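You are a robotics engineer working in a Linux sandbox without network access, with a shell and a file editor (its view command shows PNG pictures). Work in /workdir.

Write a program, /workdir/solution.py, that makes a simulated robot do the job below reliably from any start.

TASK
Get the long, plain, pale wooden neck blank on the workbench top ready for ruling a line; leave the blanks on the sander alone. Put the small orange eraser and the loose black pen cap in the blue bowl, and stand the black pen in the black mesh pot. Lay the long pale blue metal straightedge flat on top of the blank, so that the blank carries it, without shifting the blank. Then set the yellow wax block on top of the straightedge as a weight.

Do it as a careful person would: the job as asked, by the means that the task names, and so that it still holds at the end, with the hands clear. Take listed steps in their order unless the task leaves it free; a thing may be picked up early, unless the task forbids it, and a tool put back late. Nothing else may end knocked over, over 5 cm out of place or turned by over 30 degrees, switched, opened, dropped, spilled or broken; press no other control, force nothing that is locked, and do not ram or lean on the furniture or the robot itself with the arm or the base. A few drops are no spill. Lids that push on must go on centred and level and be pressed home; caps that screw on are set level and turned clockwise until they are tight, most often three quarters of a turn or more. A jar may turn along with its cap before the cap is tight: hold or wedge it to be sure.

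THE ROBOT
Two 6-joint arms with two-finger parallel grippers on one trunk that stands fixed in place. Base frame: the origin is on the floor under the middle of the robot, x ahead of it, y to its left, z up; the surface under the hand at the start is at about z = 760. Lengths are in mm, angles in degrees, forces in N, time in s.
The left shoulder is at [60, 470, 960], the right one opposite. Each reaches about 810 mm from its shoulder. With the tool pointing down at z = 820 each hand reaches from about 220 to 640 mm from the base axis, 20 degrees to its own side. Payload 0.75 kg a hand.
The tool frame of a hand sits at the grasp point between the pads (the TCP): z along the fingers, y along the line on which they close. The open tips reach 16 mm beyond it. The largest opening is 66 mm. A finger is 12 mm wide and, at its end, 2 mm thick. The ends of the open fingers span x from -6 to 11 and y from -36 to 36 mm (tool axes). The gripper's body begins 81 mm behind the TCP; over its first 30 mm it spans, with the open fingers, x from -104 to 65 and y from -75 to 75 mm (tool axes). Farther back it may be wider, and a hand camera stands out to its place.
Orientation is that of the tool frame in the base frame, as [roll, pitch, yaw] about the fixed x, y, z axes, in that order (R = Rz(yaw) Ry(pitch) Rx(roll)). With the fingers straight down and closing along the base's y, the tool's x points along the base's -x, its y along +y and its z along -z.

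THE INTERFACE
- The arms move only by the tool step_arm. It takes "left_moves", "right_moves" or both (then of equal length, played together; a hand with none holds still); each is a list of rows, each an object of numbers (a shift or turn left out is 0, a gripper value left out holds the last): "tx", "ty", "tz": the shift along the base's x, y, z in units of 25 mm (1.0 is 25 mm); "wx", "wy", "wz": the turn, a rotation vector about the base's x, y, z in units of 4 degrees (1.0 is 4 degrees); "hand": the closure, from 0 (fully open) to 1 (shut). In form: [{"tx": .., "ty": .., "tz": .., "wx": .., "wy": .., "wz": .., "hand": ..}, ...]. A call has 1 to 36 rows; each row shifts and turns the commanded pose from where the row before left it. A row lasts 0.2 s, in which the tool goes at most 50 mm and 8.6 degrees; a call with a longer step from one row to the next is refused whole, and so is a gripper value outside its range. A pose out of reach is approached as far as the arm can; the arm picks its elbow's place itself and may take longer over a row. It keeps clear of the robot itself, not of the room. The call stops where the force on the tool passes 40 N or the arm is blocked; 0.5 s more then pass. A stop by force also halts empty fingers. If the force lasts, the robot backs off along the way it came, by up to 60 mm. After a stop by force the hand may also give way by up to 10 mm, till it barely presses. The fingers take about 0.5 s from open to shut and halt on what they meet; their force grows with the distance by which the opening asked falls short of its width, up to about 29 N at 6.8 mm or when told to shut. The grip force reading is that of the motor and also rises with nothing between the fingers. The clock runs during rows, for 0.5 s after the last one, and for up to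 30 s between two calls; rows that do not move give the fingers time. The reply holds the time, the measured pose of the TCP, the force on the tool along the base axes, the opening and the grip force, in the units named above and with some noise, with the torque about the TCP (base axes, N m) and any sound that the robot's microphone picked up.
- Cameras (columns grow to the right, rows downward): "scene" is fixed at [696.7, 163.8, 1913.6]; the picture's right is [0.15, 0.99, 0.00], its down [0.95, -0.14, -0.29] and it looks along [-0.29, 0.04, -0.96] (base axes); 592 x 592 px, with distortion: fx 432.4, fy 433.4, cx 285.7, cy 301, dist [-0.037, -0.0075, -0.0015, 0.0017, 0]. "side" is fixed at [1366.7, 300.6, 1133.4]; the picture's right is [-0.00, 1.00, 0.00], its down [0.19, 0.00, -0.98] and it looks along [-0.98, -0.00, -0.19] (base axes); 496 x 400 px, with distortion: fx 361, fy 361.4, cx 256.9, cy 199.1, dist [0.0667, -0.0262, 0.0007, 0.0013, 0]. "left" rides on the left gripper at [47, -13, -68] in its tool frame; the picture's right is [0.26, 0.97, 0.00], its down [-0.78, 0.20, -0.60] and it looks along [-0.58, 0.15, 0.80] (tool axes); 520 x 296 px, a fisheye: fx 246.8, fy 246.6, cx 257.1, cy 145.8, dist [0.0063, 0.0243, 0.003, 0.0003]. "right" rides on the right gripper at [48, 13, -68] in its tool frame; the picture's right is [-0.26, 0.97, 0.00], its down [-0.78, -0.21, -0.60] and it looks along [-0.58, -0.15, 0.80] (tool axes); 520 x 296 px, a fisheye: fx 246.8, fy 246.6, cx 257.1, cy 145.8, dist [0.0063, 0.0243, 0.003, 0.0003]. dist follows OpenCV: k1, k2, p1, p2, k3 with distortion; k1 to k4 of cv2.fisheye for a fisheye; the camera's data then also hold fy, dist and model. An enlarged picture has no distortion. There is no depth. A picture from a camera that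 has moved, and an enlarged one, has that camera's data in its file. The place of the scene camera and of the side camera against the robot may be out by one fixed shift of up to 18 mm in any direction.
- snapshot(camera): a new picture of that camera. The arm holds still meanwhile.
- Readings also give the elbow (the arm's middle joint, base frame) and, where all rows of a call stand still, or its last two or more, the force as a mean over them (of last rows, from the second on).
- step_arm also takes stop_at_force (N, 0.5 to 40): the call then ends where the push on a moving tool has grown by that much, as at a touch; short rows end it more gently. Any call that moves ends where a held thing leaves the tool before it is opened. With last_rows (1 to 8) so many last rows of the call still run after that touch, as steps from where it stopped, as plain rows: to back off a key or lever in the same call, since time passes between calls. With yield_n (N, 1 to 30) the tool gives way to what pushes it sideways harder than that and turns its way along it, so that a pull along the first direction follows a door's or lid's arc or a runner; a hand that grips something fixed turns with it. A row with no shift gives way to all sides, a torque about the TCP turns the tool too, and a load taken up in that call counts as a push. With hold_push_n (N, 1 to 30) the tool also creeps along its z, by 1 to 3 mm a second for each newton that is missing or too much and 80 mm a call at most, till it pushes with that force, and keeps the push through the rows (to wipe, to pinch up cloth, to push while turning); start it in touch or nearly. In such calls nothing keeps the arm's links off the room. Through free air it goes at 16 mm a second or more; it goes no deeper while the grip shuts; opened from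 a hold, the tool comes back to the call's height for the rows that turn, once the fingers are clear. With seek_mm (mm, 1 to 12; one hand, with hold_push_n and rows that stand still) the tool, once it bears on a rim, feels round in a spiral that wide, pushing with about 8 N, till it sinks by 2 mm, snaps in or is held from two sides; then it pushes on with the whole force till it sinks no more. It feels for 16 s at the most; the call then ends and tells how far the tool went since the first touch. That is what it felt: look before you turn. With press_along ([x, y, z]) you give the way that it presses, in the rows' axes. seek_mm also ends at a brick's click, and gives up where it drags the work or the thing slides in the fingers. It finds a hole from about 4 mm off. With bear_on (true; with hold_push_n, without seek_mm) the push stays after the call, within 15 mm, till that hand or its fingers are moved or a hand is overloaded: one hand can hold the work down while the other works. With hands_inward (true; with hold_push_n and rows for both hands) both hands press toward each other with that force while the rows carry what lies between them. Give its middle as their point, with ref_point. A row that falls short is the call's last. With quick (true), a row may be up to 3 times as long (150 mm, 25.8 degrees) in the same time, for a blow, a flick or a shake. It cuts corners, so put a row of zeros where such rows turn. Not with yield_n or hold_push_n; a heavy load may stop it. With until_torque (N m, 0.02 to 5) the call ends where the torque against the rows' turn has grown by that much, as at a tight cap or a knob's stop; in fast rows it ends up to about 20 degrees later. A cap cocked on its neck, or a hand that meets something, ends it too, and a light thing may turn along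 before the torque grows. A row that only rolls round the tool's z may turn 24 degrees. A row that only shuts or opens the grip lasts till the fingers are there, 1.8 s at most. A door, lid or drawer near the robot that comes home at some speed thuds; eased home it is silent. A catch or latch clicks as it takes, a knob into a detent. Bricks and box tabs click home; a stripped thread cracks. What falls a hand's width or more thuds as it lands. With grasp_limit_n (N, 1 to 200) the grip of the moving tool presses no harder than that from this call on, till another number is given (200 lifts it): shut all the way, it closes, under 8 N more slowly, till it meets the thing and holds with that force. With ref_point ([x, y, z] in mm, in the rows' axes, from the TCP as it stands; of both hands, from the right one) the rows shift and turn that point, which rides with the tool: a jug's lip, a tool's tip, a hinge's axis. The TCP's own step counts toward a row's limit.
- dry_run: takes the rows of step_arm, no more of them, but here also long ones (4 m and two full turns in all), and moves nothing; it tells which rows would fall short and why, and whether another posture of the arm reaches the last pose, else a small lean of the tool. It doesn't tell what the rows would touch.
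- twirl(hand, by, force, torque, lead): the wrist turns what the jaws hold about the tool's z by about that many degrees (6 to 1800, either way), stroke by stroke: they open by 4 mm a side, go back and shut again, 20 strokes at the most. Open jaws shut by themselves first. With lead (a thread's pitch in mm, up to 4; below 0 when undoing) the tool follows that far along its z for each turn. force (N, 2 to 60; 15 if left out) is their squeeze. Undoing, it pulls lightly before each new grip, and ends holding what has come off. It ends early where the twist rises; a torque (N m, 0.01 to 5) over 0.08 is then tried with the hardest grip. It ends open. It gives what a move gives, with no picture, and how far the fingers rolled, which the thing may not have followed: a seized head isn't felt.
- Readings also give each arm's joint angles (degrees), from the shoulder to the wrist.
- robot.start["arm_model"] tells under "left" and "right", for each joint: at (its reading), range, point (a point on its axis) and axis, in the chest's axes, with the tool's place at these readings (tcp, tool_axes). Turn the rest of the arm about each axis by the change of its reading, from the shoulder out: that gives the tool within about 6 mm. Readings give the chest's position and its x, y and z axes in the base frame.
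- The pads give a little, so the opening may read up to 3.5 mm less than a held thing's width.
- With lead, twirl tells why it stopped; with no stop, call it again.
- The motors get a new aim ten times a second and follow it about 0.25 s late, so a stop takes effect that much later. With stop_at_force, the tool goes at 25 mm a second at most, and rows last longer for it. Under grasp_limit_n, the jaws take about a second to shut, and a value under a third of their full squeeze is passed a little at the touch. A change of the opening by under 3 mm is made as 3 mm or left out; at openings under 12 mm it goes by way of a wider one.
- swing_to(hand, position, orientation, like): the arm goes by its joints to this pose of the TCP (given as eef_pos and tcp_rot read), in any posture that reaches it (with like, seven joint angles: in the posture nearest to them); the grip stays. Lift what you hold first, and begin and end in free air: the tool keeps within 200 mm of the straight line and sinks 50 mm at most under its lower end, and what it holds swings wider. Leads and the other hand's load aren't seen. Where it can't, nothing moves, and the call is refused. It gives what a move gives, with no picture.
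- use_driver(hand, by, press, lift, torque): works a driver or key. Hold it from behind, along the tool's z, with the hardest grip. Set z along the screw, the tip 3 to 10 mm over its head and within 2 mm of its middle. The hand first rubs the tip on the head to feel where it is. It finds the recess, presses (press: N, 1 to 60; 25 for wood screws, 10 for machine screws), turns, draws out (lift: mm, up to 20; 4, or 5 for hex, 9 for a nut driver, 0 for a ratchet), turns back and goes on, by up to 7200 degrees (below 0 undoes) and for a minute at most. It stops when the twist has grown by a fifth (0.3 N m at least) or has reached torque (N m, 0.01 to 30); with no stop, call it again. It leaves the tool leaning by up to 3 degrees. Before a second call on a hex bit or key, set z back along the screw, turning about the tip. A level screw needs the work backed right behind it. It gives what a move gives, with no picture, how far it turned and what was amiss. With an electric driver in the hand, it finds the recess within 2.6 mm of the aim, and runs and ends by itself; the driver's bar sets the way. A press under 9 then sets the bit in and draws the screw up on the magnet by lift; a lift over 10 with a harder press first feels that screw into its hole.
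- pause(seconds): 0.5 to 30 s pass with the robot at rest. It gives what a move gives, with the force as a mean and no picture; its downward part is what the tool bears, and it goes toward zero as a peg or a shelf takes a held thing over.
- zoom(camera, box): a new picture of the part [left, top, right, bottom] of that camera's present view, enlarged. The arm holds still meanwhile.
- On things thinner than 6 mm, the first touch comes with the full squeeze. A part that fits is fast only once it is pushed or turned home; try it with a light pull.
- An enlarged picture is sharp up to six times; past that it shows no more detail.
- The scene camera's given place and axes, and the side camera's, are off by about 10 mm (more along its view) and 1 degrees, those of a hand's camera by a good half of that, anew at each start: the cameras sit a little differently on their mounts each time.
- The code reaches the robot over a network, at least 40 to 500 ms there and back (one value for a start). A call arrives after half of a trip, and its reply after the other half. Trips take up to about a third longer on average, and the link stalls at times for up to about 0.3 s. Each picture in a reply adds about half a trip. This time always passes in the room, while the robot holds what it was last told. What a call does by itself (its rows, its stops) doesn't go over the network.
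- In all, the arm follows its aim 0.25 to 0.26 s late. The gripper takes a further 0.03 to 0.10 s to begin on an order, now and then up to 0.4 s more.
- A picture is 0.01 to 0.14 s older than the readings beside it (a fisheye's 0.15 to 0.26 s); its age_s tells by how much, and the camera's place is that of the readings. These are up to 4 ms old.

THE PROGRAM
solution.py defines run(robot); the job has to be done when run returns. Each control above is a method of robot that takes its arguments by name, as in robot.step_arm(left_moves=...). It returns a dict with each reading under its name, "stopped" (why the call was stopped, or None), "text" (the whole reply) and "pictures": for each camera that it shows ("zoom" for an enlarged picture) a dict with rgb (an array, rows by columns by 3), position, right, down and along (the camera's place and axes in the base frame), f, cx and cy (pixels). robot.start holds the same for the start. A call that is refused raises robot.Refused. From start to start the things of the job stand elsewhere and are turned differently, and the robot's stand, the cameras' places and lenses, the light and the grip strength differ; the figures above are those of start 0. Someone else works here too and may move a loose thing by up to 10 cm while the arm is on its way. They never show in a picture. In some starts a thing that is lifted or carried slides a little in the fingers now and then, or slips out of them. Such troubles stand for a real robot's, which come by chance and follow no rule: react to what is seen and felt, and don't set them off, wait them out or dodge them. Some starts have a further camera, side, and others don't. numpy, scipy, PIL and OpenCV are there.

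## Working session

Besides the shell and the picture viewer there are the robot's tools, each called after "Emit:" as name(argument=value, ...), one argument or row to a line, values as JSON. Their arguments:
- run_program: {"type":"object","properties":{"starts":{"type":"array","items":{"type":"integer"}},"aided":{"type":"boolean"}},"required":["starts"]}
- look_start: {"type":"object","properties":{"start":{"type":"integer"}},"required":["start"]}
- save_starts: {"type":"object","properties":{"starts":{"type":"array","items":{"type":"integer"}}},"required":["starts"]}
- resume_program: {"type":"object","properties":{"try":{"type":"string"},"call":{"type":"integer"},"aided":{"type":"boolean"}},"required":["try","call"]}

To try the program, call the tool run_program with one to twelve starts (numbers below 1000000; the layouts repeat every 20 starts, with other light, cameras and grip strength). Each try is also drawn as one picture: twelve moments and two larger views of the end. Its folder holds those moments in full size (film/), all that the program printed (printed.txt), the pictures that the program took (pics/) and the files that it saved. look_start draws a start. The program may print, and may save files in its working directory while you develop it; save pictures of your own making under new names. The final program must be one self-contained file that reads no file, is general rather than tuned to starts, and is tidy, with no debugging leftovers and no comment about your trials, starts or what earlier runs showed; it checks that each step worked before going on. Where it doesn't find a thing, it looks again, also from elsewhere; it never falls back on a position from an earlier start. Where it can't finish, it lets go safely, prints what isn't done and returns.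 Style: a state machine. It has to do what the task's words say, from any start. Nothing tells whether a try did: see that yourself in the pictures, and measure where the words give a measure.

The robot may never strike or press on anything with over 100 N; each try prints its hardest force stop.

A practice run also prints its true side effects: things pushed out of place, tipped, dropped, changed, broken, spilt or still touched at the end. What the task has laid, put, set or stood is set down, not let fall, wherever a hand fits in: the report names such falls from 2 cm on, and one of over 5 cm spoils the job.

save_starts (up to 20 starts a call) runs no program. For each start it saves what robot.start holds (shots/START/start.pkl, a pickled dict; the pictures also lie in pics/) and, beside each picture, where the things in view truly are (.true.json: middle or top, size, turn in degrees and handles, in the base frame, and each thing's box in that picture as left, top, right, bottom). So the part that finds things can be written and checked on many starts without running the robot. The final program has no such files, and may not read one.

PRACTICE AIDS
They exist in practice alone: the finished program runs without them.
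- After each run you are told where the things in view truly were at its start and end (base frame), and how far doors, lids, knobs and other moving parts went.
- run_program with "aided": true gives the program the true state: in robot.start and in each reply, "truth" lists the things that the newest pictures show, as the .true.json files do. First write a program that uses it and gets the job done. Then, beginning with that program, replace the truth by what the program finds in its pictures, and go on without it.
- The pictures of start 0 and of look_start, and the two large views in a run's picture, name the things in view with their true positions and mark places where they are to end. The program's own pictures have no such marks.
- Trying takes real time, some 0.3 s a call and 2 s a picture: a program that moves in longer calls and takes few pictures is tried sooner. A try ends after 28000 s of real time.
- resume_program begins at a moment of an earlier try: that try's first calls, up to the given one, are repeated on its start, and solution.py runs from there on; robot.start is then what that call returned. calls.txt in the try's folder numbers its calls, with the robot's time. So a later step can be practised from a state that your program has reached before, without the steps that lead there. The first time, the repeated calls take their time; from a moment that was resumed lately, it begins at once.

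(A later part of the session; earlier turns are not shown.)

View /workdir/view/ends.png

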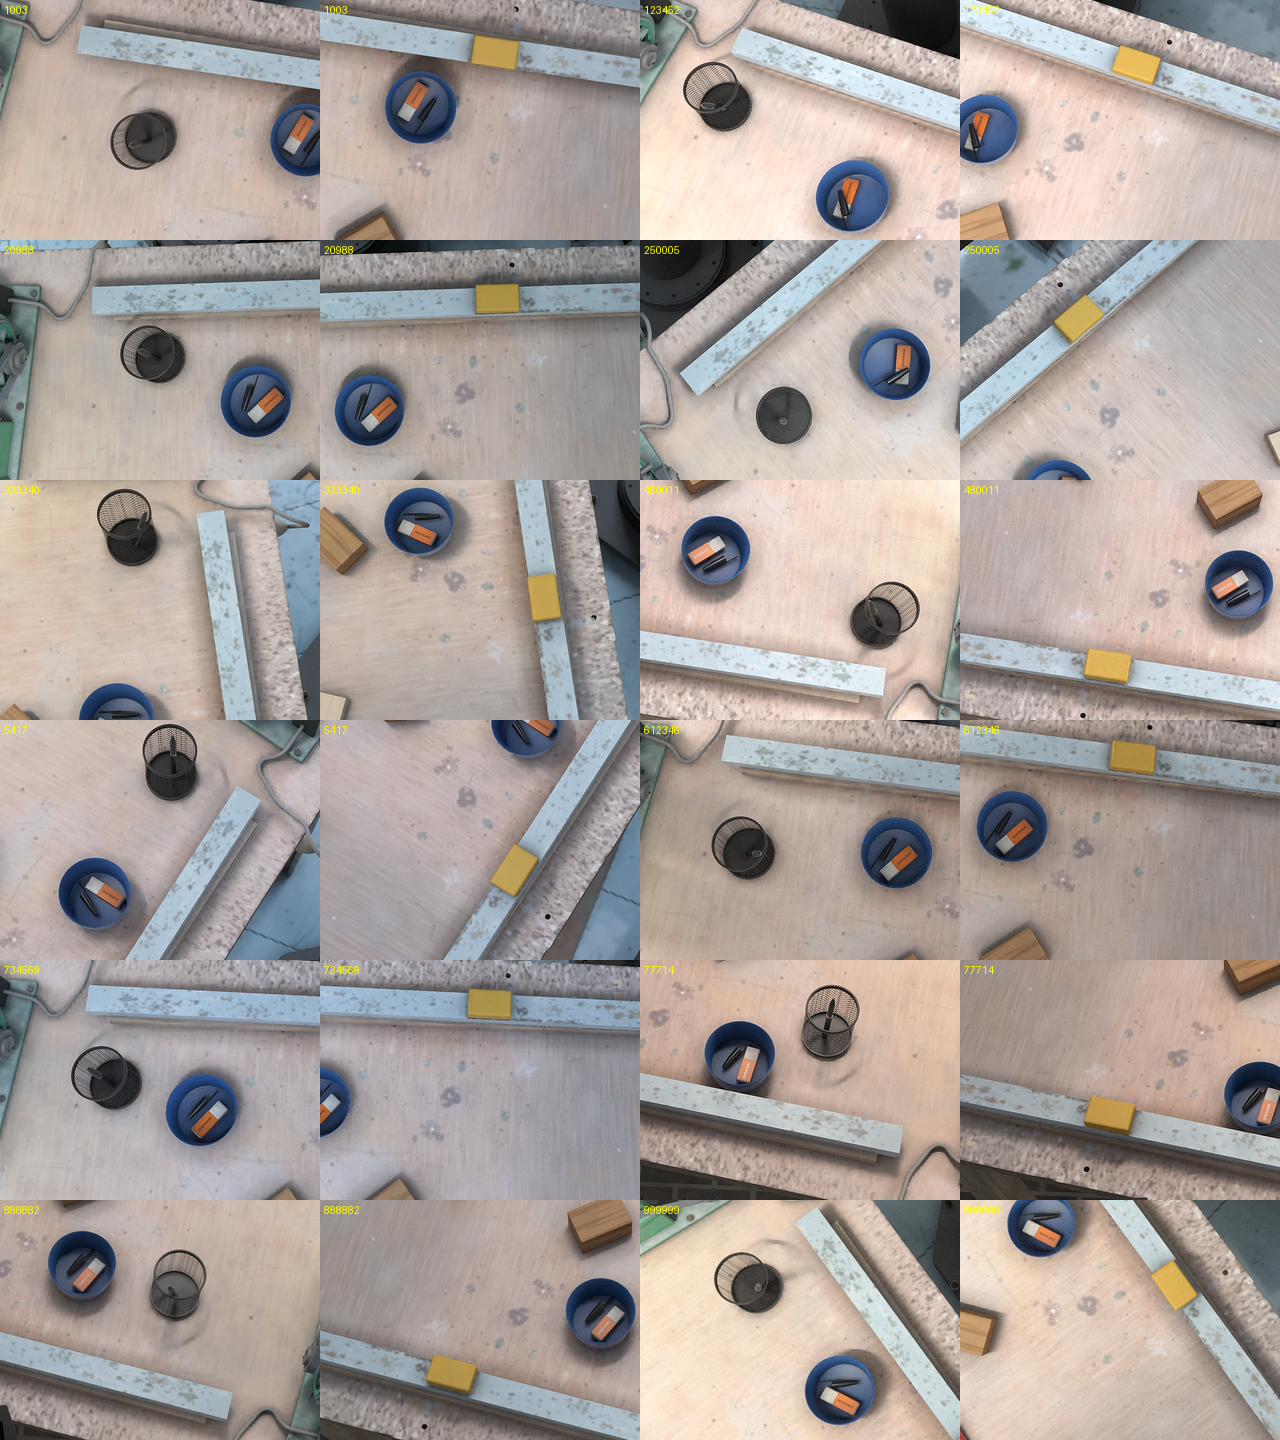

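View /workdir/view/a.png

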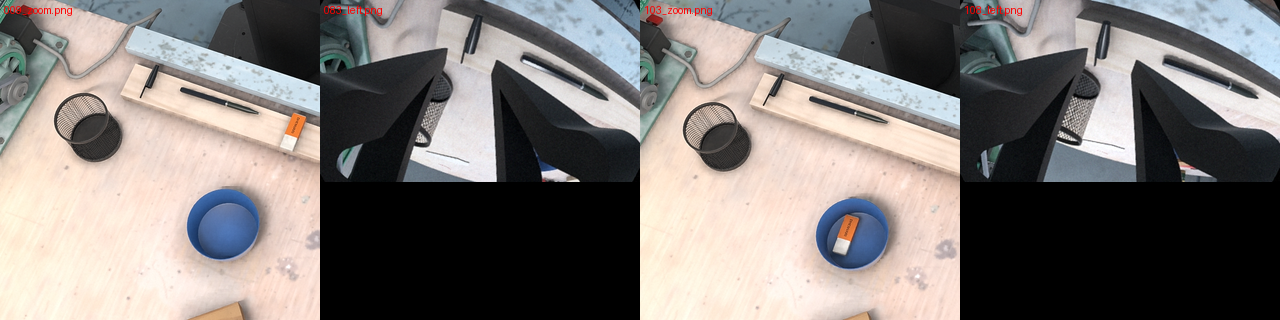

